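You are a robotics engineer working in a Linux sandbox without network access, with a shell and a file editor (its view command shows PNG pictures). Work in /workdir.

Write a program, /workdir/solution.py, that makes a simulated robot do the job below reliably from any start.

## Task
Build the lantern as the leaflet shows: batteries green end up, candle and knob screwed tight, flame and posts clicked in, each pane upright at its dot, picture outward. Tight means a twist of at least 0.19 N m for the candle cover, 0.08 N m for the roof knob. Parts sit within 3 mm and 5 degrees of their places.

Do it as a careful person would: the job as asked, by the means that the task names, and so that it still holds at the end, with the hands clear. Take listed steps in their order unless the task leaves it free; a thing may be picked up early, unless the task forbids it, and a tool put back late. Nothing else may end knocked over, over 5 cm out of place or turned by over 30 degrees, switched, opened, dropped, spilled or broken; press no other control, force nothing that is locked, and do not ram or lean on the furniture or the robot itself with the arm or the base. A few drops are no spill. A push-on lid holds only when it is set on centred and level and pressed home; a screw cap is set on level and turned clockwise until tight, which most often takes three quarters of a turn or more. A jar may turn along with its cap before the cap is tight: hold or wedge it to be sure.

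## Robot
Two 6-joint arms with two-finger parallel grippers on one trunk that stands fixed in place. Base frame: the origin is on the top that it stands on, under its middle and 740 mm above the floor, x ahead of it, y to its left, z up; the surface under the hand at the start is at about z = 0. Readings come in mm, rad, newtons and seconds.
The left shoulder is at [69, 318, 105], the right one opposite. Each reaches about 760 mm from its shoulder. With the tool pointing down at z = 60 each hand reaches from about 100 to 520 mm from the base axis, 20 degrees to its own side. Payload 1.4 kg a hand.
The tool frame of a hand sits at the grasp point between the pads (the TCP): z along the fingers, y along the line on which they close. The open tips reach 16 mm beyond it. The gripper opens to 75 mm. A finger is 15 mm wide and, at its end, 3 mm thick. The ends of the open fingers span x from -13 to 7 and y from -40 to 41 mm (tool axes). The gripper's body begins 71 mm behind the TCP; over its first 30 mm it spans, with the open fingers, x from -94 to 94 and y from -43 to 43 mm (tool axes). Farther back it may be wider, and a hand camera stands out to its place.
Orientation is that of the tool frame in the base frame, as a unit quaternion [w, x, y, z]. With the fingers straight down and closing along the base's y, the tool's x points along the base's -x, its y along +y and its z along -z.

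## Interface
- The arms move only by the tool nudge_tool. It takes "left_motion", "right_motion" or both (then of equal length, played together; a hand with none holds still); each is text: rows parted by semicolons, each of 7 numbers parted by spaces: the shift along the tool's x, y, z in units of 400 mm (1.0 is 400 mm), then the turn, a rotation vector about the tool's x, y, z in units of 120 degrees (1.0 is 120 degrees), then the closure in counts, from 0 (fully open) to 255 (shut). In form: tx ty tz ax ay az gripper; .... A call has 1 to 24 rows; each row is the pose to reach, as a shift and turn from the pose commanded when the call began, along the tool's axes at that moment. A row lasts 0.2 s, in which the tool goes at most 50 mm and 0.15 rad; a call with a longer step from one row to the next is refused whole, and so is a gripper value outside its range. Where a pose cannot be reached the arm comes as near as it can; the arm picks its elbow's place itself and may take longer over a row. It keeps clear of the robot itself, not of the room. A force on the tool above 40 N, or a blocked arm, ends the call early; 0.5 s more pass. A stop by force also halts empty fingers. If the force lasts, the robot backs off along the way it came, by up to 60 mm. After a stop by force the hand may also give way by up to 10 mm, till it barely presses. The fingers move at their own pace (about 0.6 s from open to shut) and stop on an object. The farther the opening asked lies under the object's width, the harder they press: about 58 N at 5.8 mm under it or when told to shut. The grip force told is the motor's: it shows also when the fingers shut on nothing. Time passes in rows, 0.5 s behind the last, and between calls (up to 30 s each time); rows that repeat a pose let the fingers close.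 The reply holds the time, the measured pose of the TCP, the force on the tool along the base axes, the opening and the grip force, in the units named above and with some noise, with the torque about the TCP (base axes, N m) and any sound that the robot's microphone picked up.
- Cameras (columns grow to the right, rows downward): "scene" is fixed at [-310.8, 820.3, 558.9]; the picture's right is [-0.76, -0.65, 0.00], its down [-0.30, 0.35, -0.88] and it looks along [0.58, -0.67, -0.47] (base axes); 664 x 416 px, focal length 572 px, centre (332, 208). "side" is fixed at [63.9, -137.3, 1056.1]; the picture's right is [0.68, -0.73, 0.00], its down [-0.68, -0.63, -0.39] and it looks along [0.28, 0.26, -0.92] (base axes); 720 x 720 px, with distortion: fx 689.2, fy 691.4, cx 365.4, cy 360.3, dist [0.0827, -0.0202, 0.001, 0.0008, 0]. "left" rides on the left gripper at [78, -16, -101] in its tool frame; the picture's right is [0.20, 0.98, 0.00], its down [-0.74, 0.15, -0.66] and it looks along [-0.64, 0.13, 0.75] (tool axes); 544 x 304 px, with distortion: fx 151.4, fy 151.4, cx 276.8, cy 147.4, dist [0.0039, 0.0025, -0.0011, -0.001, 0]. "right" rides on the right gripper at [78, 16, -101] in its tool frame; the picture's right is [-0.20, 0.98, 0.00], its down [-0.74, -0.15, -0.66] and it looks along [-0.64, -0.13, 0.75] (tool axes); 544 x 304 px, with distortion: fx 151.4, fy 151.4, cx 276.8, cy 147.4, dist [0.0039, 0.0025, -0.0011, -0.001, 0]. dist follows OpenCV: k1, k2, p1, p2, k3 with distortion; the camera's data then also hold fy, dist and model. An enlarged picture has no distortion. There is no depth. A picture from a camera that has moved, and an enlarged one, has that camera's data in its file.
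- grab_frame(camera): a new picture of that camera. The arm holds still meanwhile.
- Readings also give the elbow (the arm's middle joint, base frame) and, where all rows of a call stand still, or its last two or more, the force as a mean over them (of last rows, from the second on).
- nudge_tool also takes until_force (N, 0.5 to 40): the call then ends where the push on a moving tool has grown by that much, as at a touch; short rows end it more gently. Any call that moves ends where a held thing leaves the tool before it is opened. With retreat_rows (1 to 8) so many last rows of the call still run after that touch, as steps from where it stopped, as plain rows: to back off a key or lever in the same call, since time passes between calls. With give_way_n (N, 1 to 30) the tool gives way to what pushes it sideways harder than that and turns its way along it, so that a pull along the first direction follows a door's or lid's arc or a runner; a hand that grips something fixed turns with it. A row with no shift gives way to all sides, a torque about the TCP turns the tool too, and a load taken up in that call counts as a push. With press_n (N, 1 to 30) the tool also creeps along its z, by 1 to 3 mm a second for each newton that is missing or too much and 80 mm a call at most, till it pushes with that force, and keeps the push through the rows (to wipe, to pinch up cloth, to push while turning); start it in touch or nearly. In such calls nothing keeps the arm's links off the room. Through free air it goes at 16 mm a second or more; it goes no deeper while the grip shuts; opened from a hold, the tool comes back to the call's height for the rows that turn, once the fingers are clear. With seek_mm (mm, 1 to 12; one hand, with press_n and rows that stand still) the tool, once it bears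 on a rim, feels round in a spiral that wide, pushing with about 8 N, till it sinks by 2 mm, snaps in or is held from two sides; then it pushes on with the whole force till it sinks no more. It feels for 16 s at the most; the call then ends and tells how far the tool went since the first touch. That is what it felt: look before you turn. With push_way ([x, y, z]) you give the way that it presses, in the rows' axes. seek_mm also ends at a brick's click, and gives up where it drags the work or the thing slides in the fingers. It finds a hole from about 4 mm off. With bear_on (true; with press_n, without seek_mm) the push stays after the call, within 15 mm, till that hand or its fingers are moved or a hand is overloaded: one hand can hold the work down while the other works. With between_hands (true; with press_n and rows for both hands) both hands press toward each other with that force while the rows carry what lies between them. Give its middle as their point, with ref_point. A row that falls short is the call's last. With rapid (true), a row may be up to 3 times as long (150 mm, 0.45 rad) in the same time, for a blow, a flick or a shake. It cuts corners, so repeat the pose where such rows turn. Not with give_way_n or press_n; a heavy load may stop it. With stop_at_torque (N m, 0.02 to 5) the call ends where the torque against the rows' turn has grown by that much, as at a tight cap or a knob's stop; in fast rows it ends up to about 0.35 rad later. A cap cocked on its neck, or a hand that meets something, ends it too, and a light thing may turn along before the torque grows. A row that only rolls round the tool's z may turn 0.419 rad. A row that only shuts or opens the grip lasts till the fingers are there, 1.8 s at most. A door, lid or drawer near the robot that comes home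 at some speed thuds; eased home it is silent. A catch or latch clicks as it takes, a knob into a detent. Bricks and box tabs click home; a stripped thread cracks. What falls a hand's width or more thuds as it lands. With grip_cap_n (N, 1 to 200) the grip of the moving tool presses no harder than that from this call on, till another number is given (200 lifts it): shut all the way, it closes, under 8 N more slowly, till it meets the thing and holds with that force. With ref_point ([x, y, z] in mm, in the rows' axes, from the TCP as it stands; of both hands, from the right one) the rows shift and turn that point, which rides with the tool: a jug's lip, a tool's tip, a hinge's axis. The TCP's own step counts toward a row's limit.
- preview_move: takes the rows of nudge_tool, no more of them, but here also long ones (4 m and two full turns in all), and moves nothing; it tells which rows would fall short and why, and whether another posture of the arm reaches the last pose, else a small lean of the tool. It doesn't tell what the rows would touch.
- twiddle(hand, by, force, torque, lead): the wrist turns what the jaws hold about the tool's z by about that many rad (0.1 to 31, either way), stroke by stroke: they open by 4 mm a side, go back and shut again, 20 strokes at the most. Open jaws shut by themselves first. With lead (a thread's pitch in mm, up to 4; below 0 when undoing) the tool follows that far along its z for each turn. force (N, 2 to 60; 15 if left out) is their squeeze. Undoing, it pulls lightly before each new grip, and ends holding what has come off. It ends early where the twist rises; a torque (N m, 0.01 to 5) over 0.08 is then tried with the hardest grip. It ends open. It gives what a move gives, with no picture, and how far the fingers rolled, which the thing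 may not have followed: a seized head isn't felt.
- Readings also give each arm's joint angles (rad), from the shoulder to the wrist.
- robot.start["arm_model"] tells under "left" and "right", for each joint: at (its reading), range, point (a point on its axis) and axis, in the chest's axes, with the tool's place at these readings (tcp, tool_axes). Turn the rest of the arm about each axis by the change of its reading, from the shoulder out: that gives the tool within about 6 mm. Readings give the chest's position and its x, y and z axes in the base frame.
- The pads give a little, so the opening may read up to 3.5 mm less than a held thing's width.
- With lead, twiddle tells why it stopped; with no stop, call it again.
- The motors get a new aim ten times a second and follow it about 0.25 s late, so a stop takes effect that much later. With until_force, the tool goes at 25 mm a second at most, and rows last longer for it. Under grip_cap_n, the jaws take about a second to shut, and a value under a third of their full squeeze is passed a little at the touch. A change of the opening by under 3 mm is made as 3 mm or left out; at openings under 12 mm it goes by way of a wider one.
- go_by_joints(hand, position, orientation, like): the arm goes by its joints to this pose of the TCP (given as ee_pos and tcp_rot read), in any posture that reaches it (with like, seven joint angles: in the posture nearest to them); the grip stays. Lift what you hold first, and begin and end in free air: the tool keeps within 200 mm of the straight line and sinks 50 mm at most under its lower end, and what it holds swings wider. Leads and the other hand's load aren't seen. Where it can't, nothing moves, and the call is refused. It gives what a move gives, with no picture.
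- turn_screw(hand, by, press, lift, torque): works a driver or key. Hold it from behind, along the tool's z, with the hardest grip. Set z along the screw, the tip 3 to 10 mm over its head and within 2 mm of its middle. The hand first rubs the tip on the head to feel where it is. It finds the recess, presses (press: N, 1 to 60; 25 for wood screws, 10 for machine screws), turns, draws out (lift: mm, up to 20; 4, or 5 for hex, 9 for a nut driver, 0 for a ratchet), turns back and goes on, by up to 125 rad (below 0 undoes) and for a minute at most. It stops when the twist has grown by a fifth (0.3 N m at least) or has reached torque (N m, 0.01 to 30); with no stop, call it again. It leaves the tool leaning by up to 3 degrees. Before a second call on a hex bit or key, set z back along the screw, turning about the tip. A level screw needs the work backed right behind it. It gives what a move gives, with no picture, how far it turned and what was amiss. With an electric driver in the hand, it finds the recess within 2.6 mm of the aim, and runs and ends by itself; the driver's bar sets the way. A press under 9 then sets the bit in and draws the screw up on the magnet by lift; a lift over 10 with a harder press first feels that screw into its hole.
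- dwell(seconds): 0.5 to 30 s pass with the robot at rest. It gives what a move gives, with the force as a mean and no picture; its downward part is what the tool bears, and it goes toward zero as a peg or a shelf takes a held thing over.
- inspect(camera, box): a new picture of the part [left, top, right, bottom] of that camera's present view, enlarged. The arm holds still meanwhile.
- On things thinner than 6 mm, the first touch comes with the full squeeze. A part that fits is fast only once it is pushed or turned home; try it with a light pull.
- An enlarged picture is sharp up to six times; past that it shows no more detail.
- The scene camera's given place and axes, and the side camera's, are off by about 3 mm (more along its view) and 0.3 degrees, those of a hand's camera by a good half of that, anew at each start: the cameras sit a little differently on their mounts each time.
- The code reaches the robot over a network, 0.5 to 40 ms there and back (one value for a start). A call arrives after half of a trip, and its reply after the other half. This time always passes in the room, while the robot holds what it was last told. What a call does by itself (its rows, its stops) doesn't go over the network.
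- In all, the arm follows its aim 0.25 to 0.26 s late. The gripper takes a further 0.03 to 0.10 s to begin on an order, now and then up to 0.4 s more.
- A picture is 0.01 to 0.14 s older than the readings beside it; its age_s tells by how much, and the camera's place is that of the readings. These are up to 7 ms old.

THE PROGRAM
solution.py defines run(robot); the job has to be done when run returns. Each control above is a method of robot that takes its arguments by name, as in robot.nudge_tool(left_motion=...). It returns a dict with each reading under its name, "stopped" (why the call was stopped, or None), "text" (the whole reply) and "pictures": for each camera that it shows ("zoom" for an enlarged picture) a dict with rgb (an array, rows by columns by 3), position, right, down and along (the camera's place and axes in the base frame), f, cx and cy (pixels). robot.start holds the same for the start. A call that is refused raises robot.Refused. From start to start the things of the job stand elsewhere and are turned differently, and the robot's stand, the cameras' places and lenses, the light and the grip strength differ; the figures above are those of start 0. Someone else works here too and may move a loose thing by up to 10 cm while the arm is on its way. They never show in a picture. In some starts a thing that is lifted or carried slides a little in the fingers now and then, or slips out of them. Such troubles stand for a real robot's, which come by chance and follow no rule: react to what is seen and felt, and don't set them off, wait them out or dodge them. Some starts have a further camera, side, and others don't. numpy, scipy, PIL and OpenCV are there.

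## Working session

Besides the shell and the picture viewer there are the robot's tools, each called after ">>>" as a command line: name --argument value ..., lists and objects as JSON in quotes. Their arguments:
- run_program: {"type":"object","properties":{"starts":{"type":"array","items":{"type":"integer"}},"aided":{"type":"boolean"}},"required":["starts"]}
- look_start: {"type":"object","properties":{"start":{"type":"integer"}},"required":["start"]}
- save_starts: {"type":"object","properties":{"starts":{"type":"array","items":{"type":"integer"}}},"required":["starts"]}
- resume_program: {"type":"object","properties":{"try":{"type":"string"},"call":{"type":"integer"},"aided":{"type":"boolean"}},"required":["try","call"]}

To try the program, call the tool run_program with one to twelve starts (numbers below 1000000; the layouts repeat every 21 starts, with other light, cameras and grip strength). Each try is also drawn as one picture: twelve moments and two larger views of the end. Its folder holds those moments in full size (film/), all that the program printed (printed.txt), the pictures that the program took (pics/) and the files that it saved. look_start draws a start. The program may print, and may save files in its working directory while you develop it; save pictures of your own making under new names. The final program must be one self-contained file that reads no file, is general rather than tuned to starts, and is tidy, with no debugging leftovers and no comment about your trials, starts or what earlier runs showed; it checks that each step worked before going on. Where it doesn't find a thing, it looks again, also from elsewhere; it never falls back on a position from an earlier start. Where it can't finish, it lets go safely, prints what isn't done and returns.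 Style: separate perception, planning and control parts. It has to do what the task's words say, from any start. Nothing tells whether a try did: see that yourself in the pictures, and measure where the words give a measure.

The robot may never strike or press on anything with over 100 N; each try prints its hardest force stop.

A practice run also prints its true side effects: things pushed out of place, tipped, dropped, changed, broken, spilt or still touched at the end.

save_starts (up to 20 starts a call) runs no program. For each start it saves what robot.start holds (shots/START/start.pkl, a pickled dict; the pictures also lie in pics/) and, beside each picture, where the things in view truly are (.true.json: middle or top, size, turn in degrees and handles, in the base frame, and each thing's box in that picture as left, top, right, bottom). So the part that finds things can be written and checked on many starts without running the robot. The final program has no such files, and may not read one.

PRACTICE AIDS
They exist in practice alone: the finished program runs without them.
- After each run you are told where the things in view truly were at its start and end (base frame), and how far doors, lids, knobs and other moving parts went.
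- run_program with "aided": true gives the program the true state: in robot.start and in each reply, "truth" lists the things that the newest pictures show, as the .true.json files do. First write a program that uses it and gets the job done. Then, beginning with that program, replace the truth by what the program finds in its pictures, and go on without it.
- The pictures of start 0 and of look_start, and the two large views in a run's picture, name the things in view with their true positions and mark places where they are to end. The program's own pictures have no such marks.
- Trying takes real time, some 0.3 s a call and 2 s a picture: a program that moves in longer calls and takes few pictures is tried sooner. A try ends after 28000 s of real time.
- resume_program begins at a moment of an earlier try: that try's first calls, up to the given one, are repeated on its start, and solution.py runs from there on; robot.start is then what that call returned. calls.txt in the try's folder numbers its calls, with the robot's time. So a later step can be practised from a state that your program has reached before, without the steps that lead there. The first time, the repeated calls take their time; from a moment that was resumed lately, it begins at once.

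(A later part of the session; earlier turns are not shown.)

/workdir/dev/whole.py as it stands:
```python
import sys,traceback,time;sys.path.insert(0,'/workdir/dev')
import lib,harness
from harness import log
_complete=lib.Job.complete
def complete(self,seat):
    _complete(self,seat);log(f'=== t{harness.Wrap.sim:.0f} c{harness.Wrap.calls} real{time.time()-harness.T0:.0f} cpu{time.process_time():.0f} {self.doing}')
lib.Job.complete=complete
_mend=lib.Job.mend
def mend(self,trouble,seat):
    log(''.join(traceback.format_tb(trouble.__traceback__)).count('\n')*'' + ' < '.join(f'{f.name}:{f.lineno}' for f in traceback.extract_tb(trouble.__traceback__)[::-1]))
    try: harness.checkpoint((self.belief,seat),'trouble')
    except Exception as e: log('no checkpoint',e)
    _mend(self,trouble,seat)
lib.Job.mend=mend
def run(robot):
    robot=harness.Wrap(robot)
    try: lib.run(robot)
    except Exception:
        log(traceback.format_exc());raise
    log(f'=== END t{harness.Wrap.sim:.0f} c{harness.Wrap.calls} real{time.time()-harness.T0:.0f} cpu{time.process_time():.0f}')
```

```bash
cd /workdir && for s in 164 162; do awk '/FORCED DROP/{f=1} f' runs/041_start$s/log.txt | grep "mouth\|plan\|TROUBLE" | cut -c1-140 | head -8; echo; done; for s in 160 166; do awk '/FORCED DROP/{f=1} f' runs/041_start$s/log.txt | grep -v "sight\|bearings\|hunch\|face" | cut -c1-150 | head -32; echo; done
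```

```text
     TROUBLE FORCED DROP ('cover', 'carry')
     TROUBLE candle cover Dropped('lost sight of the candle cover')
     mouth candle cover -0.58 0.19
     mouth candle cover -0.58 0.19
     mouth candle cover -0.49 0.25
     plan candle cover [('shift_over', 51.8)] ['right' '76']
     plan candle cover [('pick', 0.1)] ['right' '10']

     TROUBLE FORCED DROP ('cover', 'carry')
     TROUBLE candle cover Dropped('lost sight of the candle cover')
     mouth candle cover -0.49 0.21
     plan candle cover []
     TROUBLE candle cover Trouble('no way to bring the candle cover to its seat')
     plan candle cover []
     TROUBLE candle cover Trouble('no way to bring the candle cover to its seat')
     plan candle cover []

     TROUBLE FORCED DROP ('giraffe', 'seat')
  c333 t248.1 nudge_tool left rows1  pos [215.3, 169.0, 236.6] F [0.3, 0.4, 0.3] M [0.03, 0.0, -0.02] w 9.9 0.1  
  c334 t249.0 nudge_tool left rows1  pos [216.0, 168.8, 236.3] F [-1.2, -0.6, -0.6] M [0.02, -0.01, 0.01] w 0.0 43.2  
feel_loads:2225 < play:2215 < play:69 < set_opening:2327 < drop:11 < aim:27 < enter:2567 < insert:2626 < advance:3010 < complete:2959
=== CP 334 t249 real285 cpu26 trouble
  c335 t249.9 nudge_tool left rows1  pos [215.7, 168.8, 236.5] F [-0.6, 0.7, -0.4] M [-0.01, -0.04, 0.03] w 13.9 0.0  
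  c336 t253.4 nudge_tool right rows14  pos [250.7, -299.4, 314.2] F [0.7, 3.2, 2.0] M [0.0, 0.05, -0.09] w 75.0 0.1  
  c337 t255.3 nudge_tool left rows7  pos [264.5, 270.9, 220.5] F [-0.5, -0.7, 1.6] M [-0.04, -0.03, 0.04] w 13.9 0.0  
  c347 t256.7 nudge_tool right rows1  pos [250.7, -299.3, 314.2] F [0.1, -0.4, 0.3] M [-0.01, -0.02, 0.02] w 75.0 0.0  
  c348 t259.6 nudge_tool left rows12  pos [375.3, 213.0, 158.5] F [-1.9, 0.4, -1.2] M [-0.01, 0.01, 0.02] w 13.9 0.0  
  c358 t260.9 nudge_tool right rows1  pos [250.7, -299.3, 314.2] F [0.1, -1.3, -0.6] M [0.03, 0.01, 0.03] w 75.0 0.1  
  c359 t262.6 nudge_tool left rows6  pos [384.6, 180.9, 138.5] F [-1.2, 0.2, -0.6] M [0.05, 0.0, -0.03] w 13.9 0.0  
  v0360_113 left f219 giraffe pane:1.00 base:1.00 n [22, 43] chi 0.4
     again giraffe pane 0.06496237206994517 [ 0.77 -0.04]
  c361 t265.6 nudge_tool left rows12  pos [205.9, 172.9, 165.2] F [1.9, -1.0, 1.2] M [-0.04, 0.02, 0.0] w 21.1 0.1  
check:2361 < straddle:2441 < grasp:2457 < refit:2636 < advance:3018 < complete:2959
=== CP 361 t266 real298 cpu27 trouble
  c362 t266.6 nudge_tool left rows2  pos [205.8, 172.6, 174.9] F [1.1, 1.0, -1.8] M [-0.03, -0.04, -0.06] w 21.1 0.0  
  c363 t267.4 nudge_tool right rows1  pos [250.7, -299.3, 314.2] F [0.1, -1.2, -0.7] M [0.02, -0.01, 0.0] w 75.0 0.1  
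  c364 t269.3 nudge_tool left rows7  pos [265.0, 271.2, 220.9] F [0.0, -2.6, 0.2] M [0.01, -0.03, 0.05] w 21.1 0.0  
  c374 t270.8 nudge_tool right rows1  pos [250.7, -299.3, 314.2] F [-0.6, -0.9, -1.0] M [-0.01, -0.04, -0.01] w 75.0 0.1  
  c375 t275.5 nudge_tool left rows21  pos [356.6, 172.1, 193.6] F [-0.2, 0.0, 0.8] M [0.0, 0.02, 0.0] w 21.1 0.1  
  c385 t276.9 nudge_tool right rows1  pos [250.9, -299.3, 313.8] F [0.1, -0.8, 3.1] M [0.01, 0.09, 0.01] w 75.0 0.1  
  v0386_114 left f234 giraffe pane:0.63 base:0.94 n [30, 176] chi 1.2
     again giraffe pane 0.20006713973036125 [0.62 0.1 ]
  c387 t280.8 nudge_tool left rows16  pos [216.3, 167.9, 166.4] F [-0.9, -0.2, -1.0] M [-0.03, -0.04, 0.05] w 21.1 0.1  
check:2361 < straddle:2441 < grasp:2457 < refit:2636 < advance:3018 < complete:2959
=== CP 387 t281 real310 cpu29 trouble
  c388 t281.7 nudge_tool left rows2  pos [216.7, 168.3, 175.6] F [-1.2, -0.1, -3.9] M [-0.07, -0.07, 0.05] w 21.1 0.0  
  c389 t282.6 nudge_tool right rows1  pos [250.8, -299.6, 313.7] F [0.4, -0.2, 0.6] M [0.03, 0.0, -0.01] w 75.0 0.1  
  c390 t284.6 nudge_tool left rows7  pos [265.5, 271.4, 221.5] F [-0.5, 3.2, -4.0] M [-0.06, -0.04, -0.11] w 21.1 0.1  
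  c400 t285.9 nudge_tool right rows1  pos [250.8, -299.6, 313.7] F [0.1, 1.4, 1.2] M [0.0, 0.0, 0.0] w 75.0 0.1  

     TROUBLE FORCED DROP ('giraffe', 'low')
  c279 t209.6 nudge_tool left rows1  pos [233.7, 220.1, 100.4] F [-0.1, 0.4, -1.7] M [-0.01, -0.08, 0.04] w 2.2 52.7  
  c280 t210.5 nudge_tool left rows1  pos [233.9, 219.8, 100.2] F [-0.4, 0.2, -0.8] M [0.0, 0.01, -0.01] w 10.0 0.1  
  c281 t211.4 nudge_tool left rows1  pos [233.2, 219.9, 101.1] F [1.1, 0.0, 0.4] M [-0.01, -0.01, -0.02] w 2.2 53.0  
  c282 t213.0 nudge_tool left rows5  pos [233.4, 220.0, 139.1] F [-1.0, -1.1, -2.5] M [-0.02, 0.0, -0.01] w 2.2 52.8  
  v0283_083 left f224 giraffe pane:0.77 n [56] chi 0.2
  c284 t215.8 nudge_tool left rows11  pos [144.7, 25.9, 242.1] F [-1.0, 3.8, -4.9] M [-0.06, -0.07, -0.05] w 2.2 52.6  
  v0285_084 left f229 giraffe pane:0.88 base:0.96 post:0.79 post:0.91 post:0.95 post:0.89 n [56, 108, 33, 66, 43, 19] chi 2.5
  c286 t219.6 nudge_tool right rows15  pos [175.7, -106.6, 166.4] F [1.4, -1.4, -0.3] M [0.02, -0.06, -0.03] w 75.1 0.0  
  v0287_085 right f526 giraffe pane:0.96 base:1.00 post:0.90 post:1.00 post:0.93 n [28, 52, 62, 0, 15, 42] chi 4.1
  c288 t220.4 nudge_tool left rows1  pos [145.8, 24.7, 232.5] F [0.8, -2.0, 2.4] M [0.06, 0.01, 0.0] w 2.2 52.8  
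  v0289_086 left f234 giraffe pane:0.80 base:0.97 post:0.76 post:0.91 post:0.95 post:0.83 n [55, 103, 33, 66, 44, 23] chi 1.1
  v0290_087 right f523 giraffe pane:1.00 base:1.00 post:0.90 post:1.00 post:0.89 n [31, 46, 61, 0, 12, 44] chi 1.9
     aim [1.24 2.68]
  c291 t222.4 nudge_tool left rows6  pos [147.1, 24.4, 226.2] F [0.0, -0.7, 0.2] M [0.0, 0.01, 0.01] w 2.2 53.0  
  v0292_088 left f239 giraffe pane:0.78 base:0.97 post:0.89 post:0.94 post:0.96 post:0.86 n [51, 115, 35, 65, 46, 28] chi 1.0
  v0293_089 right f523 giraffe pane:0.87 base:1.00 post:0.92 post:1.00 post:0.71 n [31, 46, 61, 0, 12, 49] chi 1.7
     down 0 [ 0.77 -3.81]
  c294 t224.3 nudge_tool left rows6  pos [146.4, 23.5, 198.6] F [1.1, -3.7, 3.4] M [0.07, -0.01, 0.03] w 2.2 53.4  
  v0295_090 left f239 giraffe pane:0.69 base:0.96 post:0.82 post:0.94 post:0.87 post:0.90 n [36, 135, 33, 64, 54, 41] chi 3.1
  v0296_091 right f486 giraffe pane:0.97 base:0.93 post:0.93 post:0.91 post:0.78 n [34, 67, 67, 0, 32, 49] chi 2.1
     lower [ 0.81 78.55]
  c297 t226.4 nudge_tool left rows6  pos [146.0, 23.2, 170.2] F [-0.4, -2.1, 1.2] M [0.02, 0.0, 0.04] w 2.2 52.9  
  v0298_092 left f239 giraffe pane:0.42 base:0.98 post:0.85 post:0.92 post:0.97 post:0.88 n [19, 137, 27, 63, 60, 49] chi 2.9
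  v0299_093 right f504 giraffe pane:0.92 base:0.98 post:0.94 post:0.91 post:1.00 n [24, 58, 64, 0, 23, 16] chi 1.7
     lower [ 0.71 49.98]
  c300 t228.6 nudge_tool left rows6  pos [145.1, 22.6, 142.0] F [0.3, -1.6, 0.1] M [0.03, 0.01, 0.04] w 2.2 53.2  
  v0301_094 left f240 giraffe pane:0.47 base:0.93 post:1.00 post:0.89 post:0.89 post:0.97 n [15, 123, 17, 63, 53, 58] chi 1.6
  v0302_095 right f480 giraffe pane:0.93 base:0.90 post:0.93 post:0.89 n [14, 70, 68, 0, 35, 5] chi 0.2
     lower [ 0.95 21.47]
  c303 t230.7 nudge_tool left rows6  pos [144.0, 21.8, 125.8] F [2.5, -2.2, 5.9] M [0.39, 0.04, -0.08] w 2.2 52.8  
  c304 t232.0 nudge_tool left rows4  pos [144.7, 22.2, 125.6] F [0.0, 1.6, 1.7] M [0.13, -0.03, 0.03] w 2.2 52.8  
```

```bash
cd /workdir && awk '/  c303 /{f=1} f' runs/041_start166/log.txt | grep -v "sight [a-z ]* [0-9]\|bearings\|hunch\|face" | cut -c1-170 | head -48
```

```text
  c303 t230.7 nudge_tool left rows6  pos [144.0, 21.8, 125.8] F [2.5, -2.2, 5.9] M [0.39, 0.04, -0.08] w 2.2 52.8  
  c304 t232.0 nudge_tool left rows4  pos [144.7, 22.2, 125.6] F [0.0, 1.6, 1.7] M [0.13, -0.03, 0.03] w 2.2 52.8  
  c305 t232.7 nudge_tool left rows1  pos [145.4, 22.1, 126.1] F [-2.6, 3.2, -3.0] M [-0.05, -0.07, 0.05] w 2.2 53.3  
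  v0306_096 left f240 giraffe pane:0.33 base:0.94 post:1.00 post:0.94 post:0.90 post:0.89 n [12, 131, 15, 63, 40, 61] chi 0.5
  v0307_097 right f470 giraffe pane:1.00 base:0.89 post:0.93 post:0.93 n [8, 83, 71, 0, 41, 0] chi 1.0
     push 3 [0.59 5.78] False 0
  c308 t234.9 nudge_tool left rows6  pos [144.8, 22.8, 124.7] F [-0.8, -0.3, 8.6] M [0.36, -0.1, 0.0] w 2.2 52.9  
  c309 t236.0 nudge_tool left rows3  pos [145.3, 22.2, 125.8] F [0.7, -1.1, -0.2] M [-0.03, -0.02, 0.02] w 2.2 53.0  
  v0310_098 left f240 giraffe pane:0.90 base:0.96 post:1.00 post:0.94 post:0.85 post:0.85 n [10, 133, 15, 63, 40, 61] chi 3.4
  v0311_099 right f470 giraffe pane:0.80 base:0.90 post:0.93 post:0.93 n [10, 83, 71, 0, 41, 1] chi 0.5
     push 8 [5.78 4.17] False 4
  c312 t238.6 nudge_tool left rows9  pos [144.3, 23.9, 123.2] F [-0.6, -0.5, 13.8] M [0.04, -0.06, 0.0] w 2.2 52.6  
  c313 t239.9 nudge_tool left rows4  pos [145.8, 22.2, 125.1] F [-1.9, 0.9, -0.5] M [0.03, -0.23, 0.07] w 2.2 52.8  
  v0314_100 left f244 giraffe pane:0.80 base:0.96 post:0.93 post:1.00 post:0.86 post:0.85 n [10, 130, 15, 63, 35, 61] chi 0.6
  v0315_101 right f459 giraffe pane:1.00 base:0.91 post:0.90 post:0.96 n [8, 91, 72, 0, 45, 0] chi 0.3
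     push 16 [6.22 3.68] False 4
  c316 t240.8 nudge_tool left rows1  pos [146.0, 22.0, 125.5] F [-1.0, -1.1, -0.2] M [-0.06, -0.17, 0.05] w 2.2 53.4  
  c317 t241.7 nudge_tool left rows1  pos [145.8, 22.3, 125.9] F [-1.6, 0.5, -0.8] M [0.01, 0.03, 0.04] w 12.2 0.1  
  c318 t243.4 nudge_tool left rows6  pos [147.1, 22.9, 174.0] F [-0.5, -0.2, -2.1] M [-0.05, -0.03, -0.02] w 12.2 0.1  
  v0319_102 left f466 giraffe pane:1.00 base:1.00 post:0.97 post:0.96 post:0.82 n [19, 68, 32, 46, 0, 33] chi 2.8
  v0320_103 right f464 giraffe pane:0.97 base:0.91 post:0.92 post:0.91 post:0.88 n [36, 86, 72, 0, 43, 42] chi 3.0
     again giraffe pane 0.06334708486910384 [0.16 0.72]
  c321 t247.2 nudge_tool left rows15  pos [261.7, 299.8, 333.0] F [-0.1, -2.2, 0.6] M [0.0, -0.03, 0.05] w 12.2 0.1  
  c322 t251.5 nudge_tool right rows19  pos [147.4, 34.0, 170.2] F [1.5, 2.6, 2.0] M [-0.07, 0.05, -0.02] w 20.4 0.1  
     TROUBLE giraffe pane Lost('lost sight of the giraffe pane')
check:2361 < straddle:2441 < grasp:2457 < refit:2636 < advance:3018 < complete:2959
=== CP 322 t252 real297 cpu28 trouble
  c323 t252.4 nudge_tool right rows2  pos [147.6, 33.9, 180.2] F [0.3, 1.9, -1.3] M [0.07, -0.03, 0.0] w 20.4 0.0  
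  c324 t255.7 nudge_tool right rows13  pos [264.2, -304.7, 330.1] F [-0.3, 1.4, 2.7] M [-0.01, 0.08, -0.02] w 20.4 0.1  
  c325 t258.6 nudge_tool left rows12  pos [208.1, 61.9, 214.3] F [0.0, 0.1, 0.5] M [0.03, 0.0, -0.06] w 12.2 0.1  
  c335 t259.9 nudge_tool right rows1  pos [264.2, -304.5, 330.1] F [-0.9, 1.1, 0.9] M [-0.02, 0.05, -0.01] w 20.4 0.1  
  c336 t263.7 nudge_tool left rows16  pos [295.1, 113.5, 209.4] F [-1.4, 1.2, -2.1] M [0.01, 0.04, 0.04] w 12.2 0.0  
  c346 t265.2 nudge_tool right rows1  pos [264.2, -304.5, 330.1] F [0.5, 1.0, 0.6] M [-0.03, 0.01, -0.01] w 20.4 0.2  
  v0347_104 left f239 giraffe pane:0.75 base:0.90 n [28, 114] chi 1.0
     again giraffe pane 0.08288471768274547 [0.02 0.08]
  c348 t267.6 nudge_tool left rows9  pos [148.6, 36.6, 169.3] F [-2.6, 5.4, -2.3] M [-0.03, -0.06, 0.05] w 21.1 0.1  
     TROUBLE giraffe pane Lost('lost sight of the giraffe pane')
check:2361 < straddle:2441 < grasp:2457 < refit:2636 < advance:3018 < complete:2959
=== CP 348 t268 real310 cpu29 trouble
  c349 t268.5 nudge_tool left rows2  pos [148.7, 36.9, 179.9] F [-1.2, 1.2, -2.1] M [-0.02, -0.04, -0.02] w 21.1 0.1  
  c350 t269.4 nudge_tool right rows1  pos [264.2, -304.5, 330.1] F [0.6, 1.3, 1.3] M [0.0, 0.03, -0.04] w 20.4 0.0  
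  c351 t271.9 nudge_tool left rows10  pos [185.5, 34.9, 218.3] F [-0.2, -0.6, 0.2] M [0.01, 0.06, -0.06] w 21.1 0.1  
  c361 t273.2 nudge_tool right rows1  pos [264.2, -304.5, 330.1] F [0.5, 0.6, 0.1] M [-0.02, 0.04, -0.01] w 20.4 0.0  
  c362 t276.0 nudge_tool left rows11  pos [174.9, 140.0, 195.3] F [2.4, 0.9, -2.5] M [-0.04, 0.04, -0.1] w 21.1 0.0  
  c372 t277.4 nudge_tool right rows1  pos [263.7, -305.5, 330.7] F [-0.3, 0.8, 1.2] M [0.02, 0.02, -0.03] w 20.4 0.0  
  c373 t279.9 nudge_tool left rows10  pos [172.0, 84.0, 212.1] F [-0.2, 1.9, -1.1] M [0.01, 0.05, -0.07] w 21.1 0.1  
  v0374_105 left f326 giraffe pane:0.79 base:0.97 n [34, 86] chi 1.4
     again giraffe pane 0.09674978005533422 [0.1  0.04]
```

```bash
cd /workdir && wc -l src/*.py && cat src/m_job.py
```

```text
   163 src/a_geometry.py
   185 src/b_shape.py
   120 src/c_parts.py
   166 src/d_robot.py
   230 src/e_fit.py
   228 src/f_belief.py
   156 src/g_eyes.py
   390 src/h_find.py
   507 src/i_plan.py
   186 src/j_control.py
   451 src/k_skills.py
   112 src/l_scout.py
   190 src/m_job.py
  3084 total


# ============================================================================
# The job
# ============================================================================

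def leaflet_steps(base):
    """The seats in the order of the leaflet's steps. A seat is made up once the earlier ones are filled."""
    for name, x in (("middle", 0), ("second", -1), ("third", 1)):
        yield Seat(BATTERY, base, shift(x * CELL_PITCH, 0, CELL_FLOOR), (14,), 0.6, [base], name=f"{name} battery")
    cover = Seat(COVER, base, shift(0, 0, BASE_TOP), (51, 14), 1.0, [base], twist=0.38, pitch=3.0)
    yield cover
    yield Seat(FLAME, cover.occupant, shift(0, 0, 55), (7,), 0.5, [cover.occupant, base], clicks=True)
    marks = [base]
    for k, (x, y) in enumerate(CORNERS):
        post = Seat(POST, base, shift(x * POST_PITCH, y * POST_PITCH, BASE_TOP), (12,), 0.9, [base], clicks=True, name=f"post {k + 1}")
        yield post
        marks.append(post.occupant)
    for k, colour in enumerate(SIDES):
        yield Seat(PANES[colour], base, turn_z(k * math.pi / 2) @ shift(0, -POST_PITCH, BASE_TOP), (110,), 1.5, marks)
    frame = Seat(FRAME, base, shift(0, 0, POST_TOP), (7,), 1.1, marks)
    yield frame
    roof = Seat(ROOF, frame.occupant, shift(0, 0, 1.5), (6.5,), 1.4, [frame.occupant] + marks)
    yield roof
    yield Seat(KNOB, roof.occupant, shift(0, 0, 62.2), (7.5,), 0.6, [roof.occupant], twist=0.2, pitch=0.95)


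class Job:
    """Works through the leaflet, one checked step after the other."""

    def __init__(self, robot):
        self.belief = Belief(robot.start)
        self.eyes, self.arms = Eyes(robot, self.belief), Arms(robot, self.belief)
        self.worker, self.scout = Worker(self.belief, self.eyes, self.arms), Scout(self.belief, self.eyes, self.arms)
        self.base, self.area, self.doing = None, None, "finding the parts"

    def build(self):
        self.prepare()
        for seat in leaflet_steps(self.base):
            self.doing = seat.name
            self.complete(seat)

    def prepare(self):
        self.scout.survey()
        finder = self.scout.finder
        self.base = finder.loose(BASE)[0]
        spots = np.array([self.belief.frame(t)[:3, 3] * (1, 1, 0) for t in self.belief.things if t.kind is not BAR])
        self.area = Solid(np.vstack([spots - 9 * UP, spots + 9 * UP]))
        trace("found", [(t.kind.name, self.belief.frame(t)[:3, 3].round().tolist(), round(finder.merit(t), 1)) for t in finder.loose()])

    def in_hand(self):
        return self.belief.held("left") or self.belief.held("right")

    def complete(self, seat):
        """Keeps at one step until its part sits right."""
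        troubles, self.belief.wariness = [], 0.0
        for _ in range(16):
            try:
                if troubles and not troubles[-1].mended:
                    self.mend(troubles[-1], seat)
                if seat.occupant and seat.fast and self.worker.seated(seat):
                    trace("DONE", self.doing, self.worker.offset(seat.occupant, seat))
                    seat.occupant.fixed = True
                    return self.belief.put(seat.occupant, seat.place(self.belief), spreads(0.25, 0.25, 0.004, 0.004), seat.parent)
                self.advance(seat)
            except (Trouble, self.arms.robot.Refused) as trouble:
                trace("TROUBLE", self.doing, repr(trouble))
                troubles.append(trouble if isinstance(trouble, Trouble) else Trouble(trouble))
                if len(troubles) > 7:
                    raise
        raise Trouble(f"the {seat.name} does not come to sit right")

    def supply(self, kind):
        """The parts of a kind that are still to be built in."""
        things = [t for t in self.belief.things if t.kind is kind and root_of(t) is not self.base]
        if not things:
            raise Trouble(f"no {kind.name} is left")
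        if all(root_of(t).lost for t in things):
            raise Lost(root_of(things[0]))
        return [t for t in things if not root_of(t).lost]

    def resting_place(self, thing):
        """Where a held part can be left as it hangs: cost and the tool's pose there."""
        return plan_rest(self.belief, thing, pose(self.belief.frame(thing)[:3, :3]), [], self.area)

    def options(self, seat):
        """The moves that lead toward filling an empty seat: cost, skill and its arguments."""
        belief, worker, kind, held = self.belief, self.worker, seat.kind, self.in_hand()
        if held:
            thing, cost, options = held, np.inf, [(turn_costs(belief, held, seat).min() + RISKY, worker.insert, (held, seat))]
            if kind is not FLAME and np.isfinite(seat_costs(belief, held.parent, held, seat, worker.grip[None])[0]):
                effort, tool = plan_rest(belief, held, shift(), [worker.grip], self.area)
                options.append((effort, worker.straighten, (held, tool)))
            if kind is not POST and kind not in PANES.values():
                effort, tool = self.resting_place(held)
                options.append((effort + 4, worker.set_down, (held, tool)))
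        else:
            (cost, hand, grip), thing = min(((plan_transfer(belief, t, seat), t) for t in self.supply(kind)), key=lambda plan: plan[0][0])
            cost += crowding(belief, self.base)
            options = [(cost, worker.pick, (thing, hand, grip))]
        parts = belief.family(self.base)
        handles = [t for t in parts if t.kind is POST] or [t for t in parts if t.kind is COVER]
        if cost > 2.5 and handles and kind not in (FRAME, ROOF, KNOB):
            effort, goal = plan_lantern(belief, self.base, thing, seat, self.area)
            options.append((effort, worker.slide, (self.base, handles, goal)))
        if cost > 4 and thing.parent is None and kind not in PANES.values():
            effort, *stopover = plan_stopover(belief, thing, seat, self.area)
            options.append((effort + 2, worker.shift_over, (thing, *stopover)))
        return [option for option in options if np.isfinite(option[0])]

    def advance(self, seat):
        """Makes the next move toward filling a seat."""
        worker, held = self.worker, self.in_hand()
        if held and seat.moves[-2:] != [worker.insert] * 2 and np.isfinite(turn_costs(self.belief, held, seat)).any():
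            seat.moves.append(worker.insert)
            return worker.insert(held, seat)
        if seat.occupant:
            thing, seat.fast = seat.occupant, False
            cost, hand, grip = plan_regrip(self.belief, thing, seat)
            trace("again", seat.name, cost, worker.offset(thing, seat))
            if not np.isfinite(cost):
                raise Trouble(f"no grip on the {seat.name}")
            if worker.entered(seat):
                return worker.refit(thing, seat, hand, grip)
            worker.pick(thing, hand, grip)
            seat.occupant = None
            return None
        options = sorted(self.options(seat), key=lambda option: option[0] + 3 * seat.moves.count(option[1]))
        trace("plan", seat.name, [(o[1].__name__, round(float(o[0]), 1)) for o in options], *[(o[2][1], round(180 - tilt_of(o[2][2]) / DEG)) for o in options[:1] if o[1] in (worker.pick, worker.shift_over)])
        if not options:
            raise Trouble(f"no way to bring the {seat.name} to its seat")
        _, skill, arguments = options[0]
        seat.moves.append(skill)
        return skill(*arguments)

    def mend(self, trouble, seat):
        """Gets the hands clear after a trouble, and finds again what was lost in it."""
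        belief, worker, thing = self.belief, self.worker, getattr(trouble, "thing", None)
        if isinstance(trouble, Dropped) and thing.parent in HANDS:
            aside, height = worker.offset(thing, seat)
            if aside < 5 and height < seat.mouths[0] + 22:
                worker.leave_in(thing, seat, 0)
            elif thing.kind in PANES.values():
                rack, slot = thing.home
                belief.put(thing, belief.frame(rack) @ slot, spreads(2, 2, 0.05, 0.02), rack)
            else:
                self.give_up(thing, seat)
        for hand in HANDS:
            worker.withdraw(hand)
        if thing and root_of(thing).parent in HANDS:
            worker.find_in_hand(thing)
        elif thing:
            self.scout.recover(root_of(thing))
            if thing.parent is not None and not self.scout.behold(thing):
                self.give_up(thing, seat)
                self.scout.recover(thing)
        trouble.mended = True

    def give_up(self, thing, seat):
        """Takes in that a thing has fallen somewhere."""
        self.belief.put(thing, flattened(self.belief.frame(thing)), spreads(30, 0.2, 0.01, 1))
        thing.lost = True
        if seat.occupant is thing:
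            seat.occupant, seat.fast = None, False

    def unload(self, hand):
        """Lays what a hand holds on a free spot of the table."""
        thing = self.belief.held(hand)
        if thing:
            cost, tool = self.resting_place(thing)
            if np.isfinite(cost):
                self.worker.set_down(thing, tool)

    def leave(self):
        """Puts down whatever is held and takes both hands clear."""
        for hand in HANDS:
            for move in (self.worker.withdraw, self.unload, lambda h: self.arms.go(h, REST)):
                with contextlib.suppress(Trouble, self.arms.robot.Refused):
                    move(hand)


def run(robot):
    job = Job(robot)
    try:
        job.build()
    except (Trouble, robot.Refused) as trouble:
        print(f"Not done: {job.doing} and the steps after it ({trouble}).")
    else:
        print("The lantern is built.")
    job.leave()
```

```bash
cd /workdir && cat src/g_eyes.py && cat dev/drop.py && cat dev/drops.txt
```

```text
# ============================================================================
# Perception: looking at things
# ============================================================================

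class Eyes:
    """Takes pictures and corrects the belief by them."""

    ENOUGH, GOOD = 0.42, 0.7
    BLUR = vec(0.08, 0.08, 0.08, 0.0015, 0.0015, 0.0015)

    def __init__(self, robot, belief):
        self.robot, self.belief = robot, belief
        self.lenses = {name: View(name, picture) for name, picture in robot.start["pictures"].items()}

    def eye(self, camera):
        return self.belief.frame(self.belief.cameras[camera])

    def part(self, camera, box):
        reply = self.robot.inspect(camera=camera, box=[int(round(v)) for v in box])
        return View(camera, reply["pictures"]["zoom"], self.lenses[camera].grey)

    def panorama(self, camera):
        """All that a camera sees, pieced together from enlarged pictures."""
        lens, count = self.lenses[camera], 3 if camera in HANDS else 2
        size = vec(lens.width, lens.height)
        span = size / (count - 0.1)
        corners = itertools.product(*np.linspace(0, size - span, count).T)
        tiles = [self.robot.inspect(camera=camera, box=[int(v) for v in (*low, *(low + span))])["pictures"]["zoom"] for low in corners]
        focal = tiles[0]["f"]
        gain = focal / lens.focal[0]
        centre, canvas = (lens.centre + 0.5) * gain, np.zeros((*(size[::-1] * gain).astype(int), 3), np.uint8)
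        for tile in tiles:
            k = focal / tile["f"]
            warp = np.column_stack([k * np.eye(2), centre - 0.5 - k * vec(tile["cx"] - 0.5, tile["cy"] - 0.5)])
            cv2.warpAffine(np.asarray(tile["rgb"], np.uint8), warp, canvas.shape[1::-1], canvas, borderMode=cv2.BORDER_TRANSPARENT)
        return View(camera, dict(tiles[0], rgb=canvas, f=focal, fy=focal, cx=centre[0], cy=centre[1]), lens.grey).trimmed(0.022)

    def close_up(self, camera, points, margin):
        """An enlarged picture of these points and so many mm around them; None if they are out of view."""
        lens, local = self.lenses[camera], apply(inverse(self.eye(camera)), points)
        pixels = lens.project(local)
        seen = lens.inside(pixels, 4)
        if not seen.any():
            return None
        size = vec(lens.width, lens.height)
        border = margin * lens.focal[0] / local[seen, 2].min()
        low, high = pixels[seen].min(0) - border, pixels[seen].max(0) + border
        half = size / 2 * np.clip(((high - low) / size).max(), 1 / 6, 1)
        middle = np.clip((low + high) / 2, half, size - half)
        return self.part(camera, np.concatenate([middle - half, middle + half]))

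    def screens(self, camera, x=None):
        """What may hide something from a camera: bodies in its frame, and the arms' balls."""
        belief = self.belief
        back = inverse(belief.frame(belief.cameras[camera], x))
        things = belief.things + [finger for hand in HANDS for finger in belief.fingers[hand].values()]
        bodies = {thing: (back @ belief.frame(thing, x), thing.kind.shape.solids, thing.kind.skin) for thing in things}
        bodies.update({hand: (back @ belief.frame(hand, x), PALM, 2.0) for hand in HANDS})
        centres, radii = (np.concatenate(a) for a in zip(*([b[-COARSE_BALLS:] for b in belief.balls(hand)] for hand in HANDS)))
        centres = apply(back, centres)
        outside = np.linalg.norm(centres, axis=1) > radii + 3
        return bodies, (centres[outside], radii[outside])

    def sees(self, camera, points, but=()):
        """Which of these points a camera has in view."""
        local = apply(inverse(self.eye(camera)), points)
        bodies, balls = self.screens(camera)
        covered = hidden(local, [body for thing, body in bodies.items() if thing not in but], balls)
        return self.lenses[camera].inside(self.lenses[camera].project(local), 4) & ~covered

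    def study(self, view, things, jolts=True):
        """Corrects the belief by a picture. Tells for each thing in view the share of its edges that were found."""
        shares, things, tried = {}, list(things), set()
        if view is None:
            return shares
        fit, K = self.fit(view, things)
        while True:
            seen = {t: share for t, share, count in zip(things, fit.support, fit.counts) if count >= 8}
            shares.update(seen)
            if not seen:
                return shares
            worst = min(seen, key=seen.get)
            if jolts and seen[worst] < self.GOOD and root_of(worst) not in tried:
                tried.add(root_of(worst))
                fit, K = self.second_opinion(view, things, worst, fit, K)
            elif seen[worst] >= self.ENOUGH:
                self.accept(fit, K)
                return shares
            elif len(seen) > 1:
                things = [t for t in seen if t is not worst]
                fit, K = self.fit(view, things)
            else:
                return shares

    def accept(self, fit, K, only=None):
        """Takes a fit into the belief; or only what it tells of some things."""
        change, gain = K @ fit.x, K @ (np.eye(len(fit.x)) - fit.cov) @ K.T
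        if only:
            others = np.ones(len(change), bool)
            for thing in only:
                others[thing.slot] = False
            change[others], gain[np.ix_(others, others)] = 0, 0
        self.belief.correct(change, gain)

    def second_opinion(self, view, things, suspect, fit, K):
        """Fits again under each guess at what has shifted, and keeps the one that explains much more."""
        belief, k, guesses = self.belief, things.index(suspect), []
        if view.camera in HANDS and len({root_of(t) for t, count in zip(things, fit.counts) if count >= 8}) > 1:
            guesses.append((belief.shake, view.camera))
        guesses.append((belief.jolt, suspect))
        if root_of(suspect) is not suspect and not suspect.fixed:
            guesses.append((belief.unsettle, suspect))
        before, least = belief.P, max(fit.support[k] + 0.14, 0.58)
        best = fit.score + 7, before, fit, K
        for allow, subject in guesses:
            belief.P = before.copy()
            allow(subject)
            other, other_K = self.fit(view, things)
            if other.support[k] > least and other.score > best[0]:
                trace("jolted", allow.__name__, suspect.kind.name, fit.support[k], other.support[k], fit.score, other.score)
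                best = other.score + 3, belief.P, other, other_K
        belief.P = best[1]
        return best[2:]

    def fit(self, view, things):
        """Fits things to a picture. Gives the fit, and how the state follows from its unknowns."""
        belief, camera = self.belief, self.belief.cameras[view.camera]
        middles = [shift(*t.kind.middle) for t in things]
        weight = np.tile(vec(1, 1, 1, 50, 50, 50), len(things))
        G = np.vstack([belief.slope(t, camera, belief.frame(t) @ M) for t, M in zip(things, middles)]) * weight[:, None]
        blur = (np.tile(self.BLUR, len(things)) * weight) ** 2
        values, vectors = np.linalg.eigh(G @ belief.P @ G.T + np.diag(blur))
        standard = vectors / np.sqrt(values)
        K, B = belief.P @ G.T @ standard, (blur / weight)[:, None] * standard

        def places(u):
            x = belief.x + K @ u
            back = inverse(belief.frame(camera, x))
            return [back @ belief.frame(t, x) @ M @ nudge_of(b) @ inverse(M) for t, M, b in zip(things, middles, (B @ u).reshape(-1, 6))]

        def screens(u):
            bodies, balls = self.screens(view.camera, x=belief.x + K @ u)
            return [([body for other, body in bodies.items() if other is not t], balls) for t in things]

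        return Fit([(view, t.kind.shape) for t in things], places, screens, len(values)), K

    def look(self, cameras, things, points, margin=14):
        """Studies a close-up of these points from each camera that has them in view; tells the best shares."""
        best = {}
        for camera in cameras:
            if camera in self.lenses and self.sees(camera, points, but=things).any():
                for thing, share in self.study(self.close_up(camera, points, margin), things).items():
                    best[thing] = max(best.get(thing, 0), share)
        return best
import os,sys
exec(open('/workdir/dev/whole.py').read())
import numpy as np
PLANS=eval(open('/workdir/dev/drops.txt').read())
PLAN=list(PLANS.get(int(os.getcwd().split('start')[-1]),[]))
def due(thing,phase):
    for p in PLAN:
        if thing and p[0] in thing.kind.name and p[1]==phase:
            PLAN.remove(p);log('     TROUBLE FORCED DROP',p);return True
def drop(arms,hand):
    arms.set_opening(hand,min(arms.belief.opening[hand]+8,75));arms.set_opening(hand,0)
_take_up=lib.Worker.take_up
def take_up(self,thing,hand,grip):
    if due(thing,'low'):
        self.take_hold(thing,hand,grip);self.arms.line(hand,lib.shift(0,0,7)@self.belief.frame(hand));drop(self.arms,hand)
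    _take_up(self,thing,hand,grip)
    if due(thing,'lift'): drop(self.arms,hand)
lib.Worker.take_up=take_up
_follow=lib.Arms.follow
def follow(self,hand,path,*a,**k):
    if due(self.belief.held(hand),'carry'):
        _follow(self,hand,[(self.belief.posture(hand)+path[0])/2],*a,**k);drop(self,hand)
    _follow(self,hand,path,*a,**k)
lib.Arms.follow=follow
_aim=lib.Worker.aim
def aim(self,thing,seat,mouth):
    if due(thing,'seat'): drop(self.arms,thing.parent)
    return _aim(self,thing,seat,mouth)
lib.Worker.aim=aim
ONLY=[p for p in PLAN if isinstance(p,str)];PLAN=[p for p in PLAN if not isinstance(p,str)]
_steps=lib.leaflet_steps
def steps(base):
    for s in _steps(base):
        if not ONLY or any(o in s.name for o in ONLY): yield s
lib.leaflet_steps=steps
{164:['battery','cover',('cover','carry')],
 160:['post','giraffe','fish',('giraffe','seat'),('fish','low')],
 162:['battery','cover',('cover','carry')],
 166:['post','giraffe','fish',('giraffe','low'),('fish','seat')],
}
```

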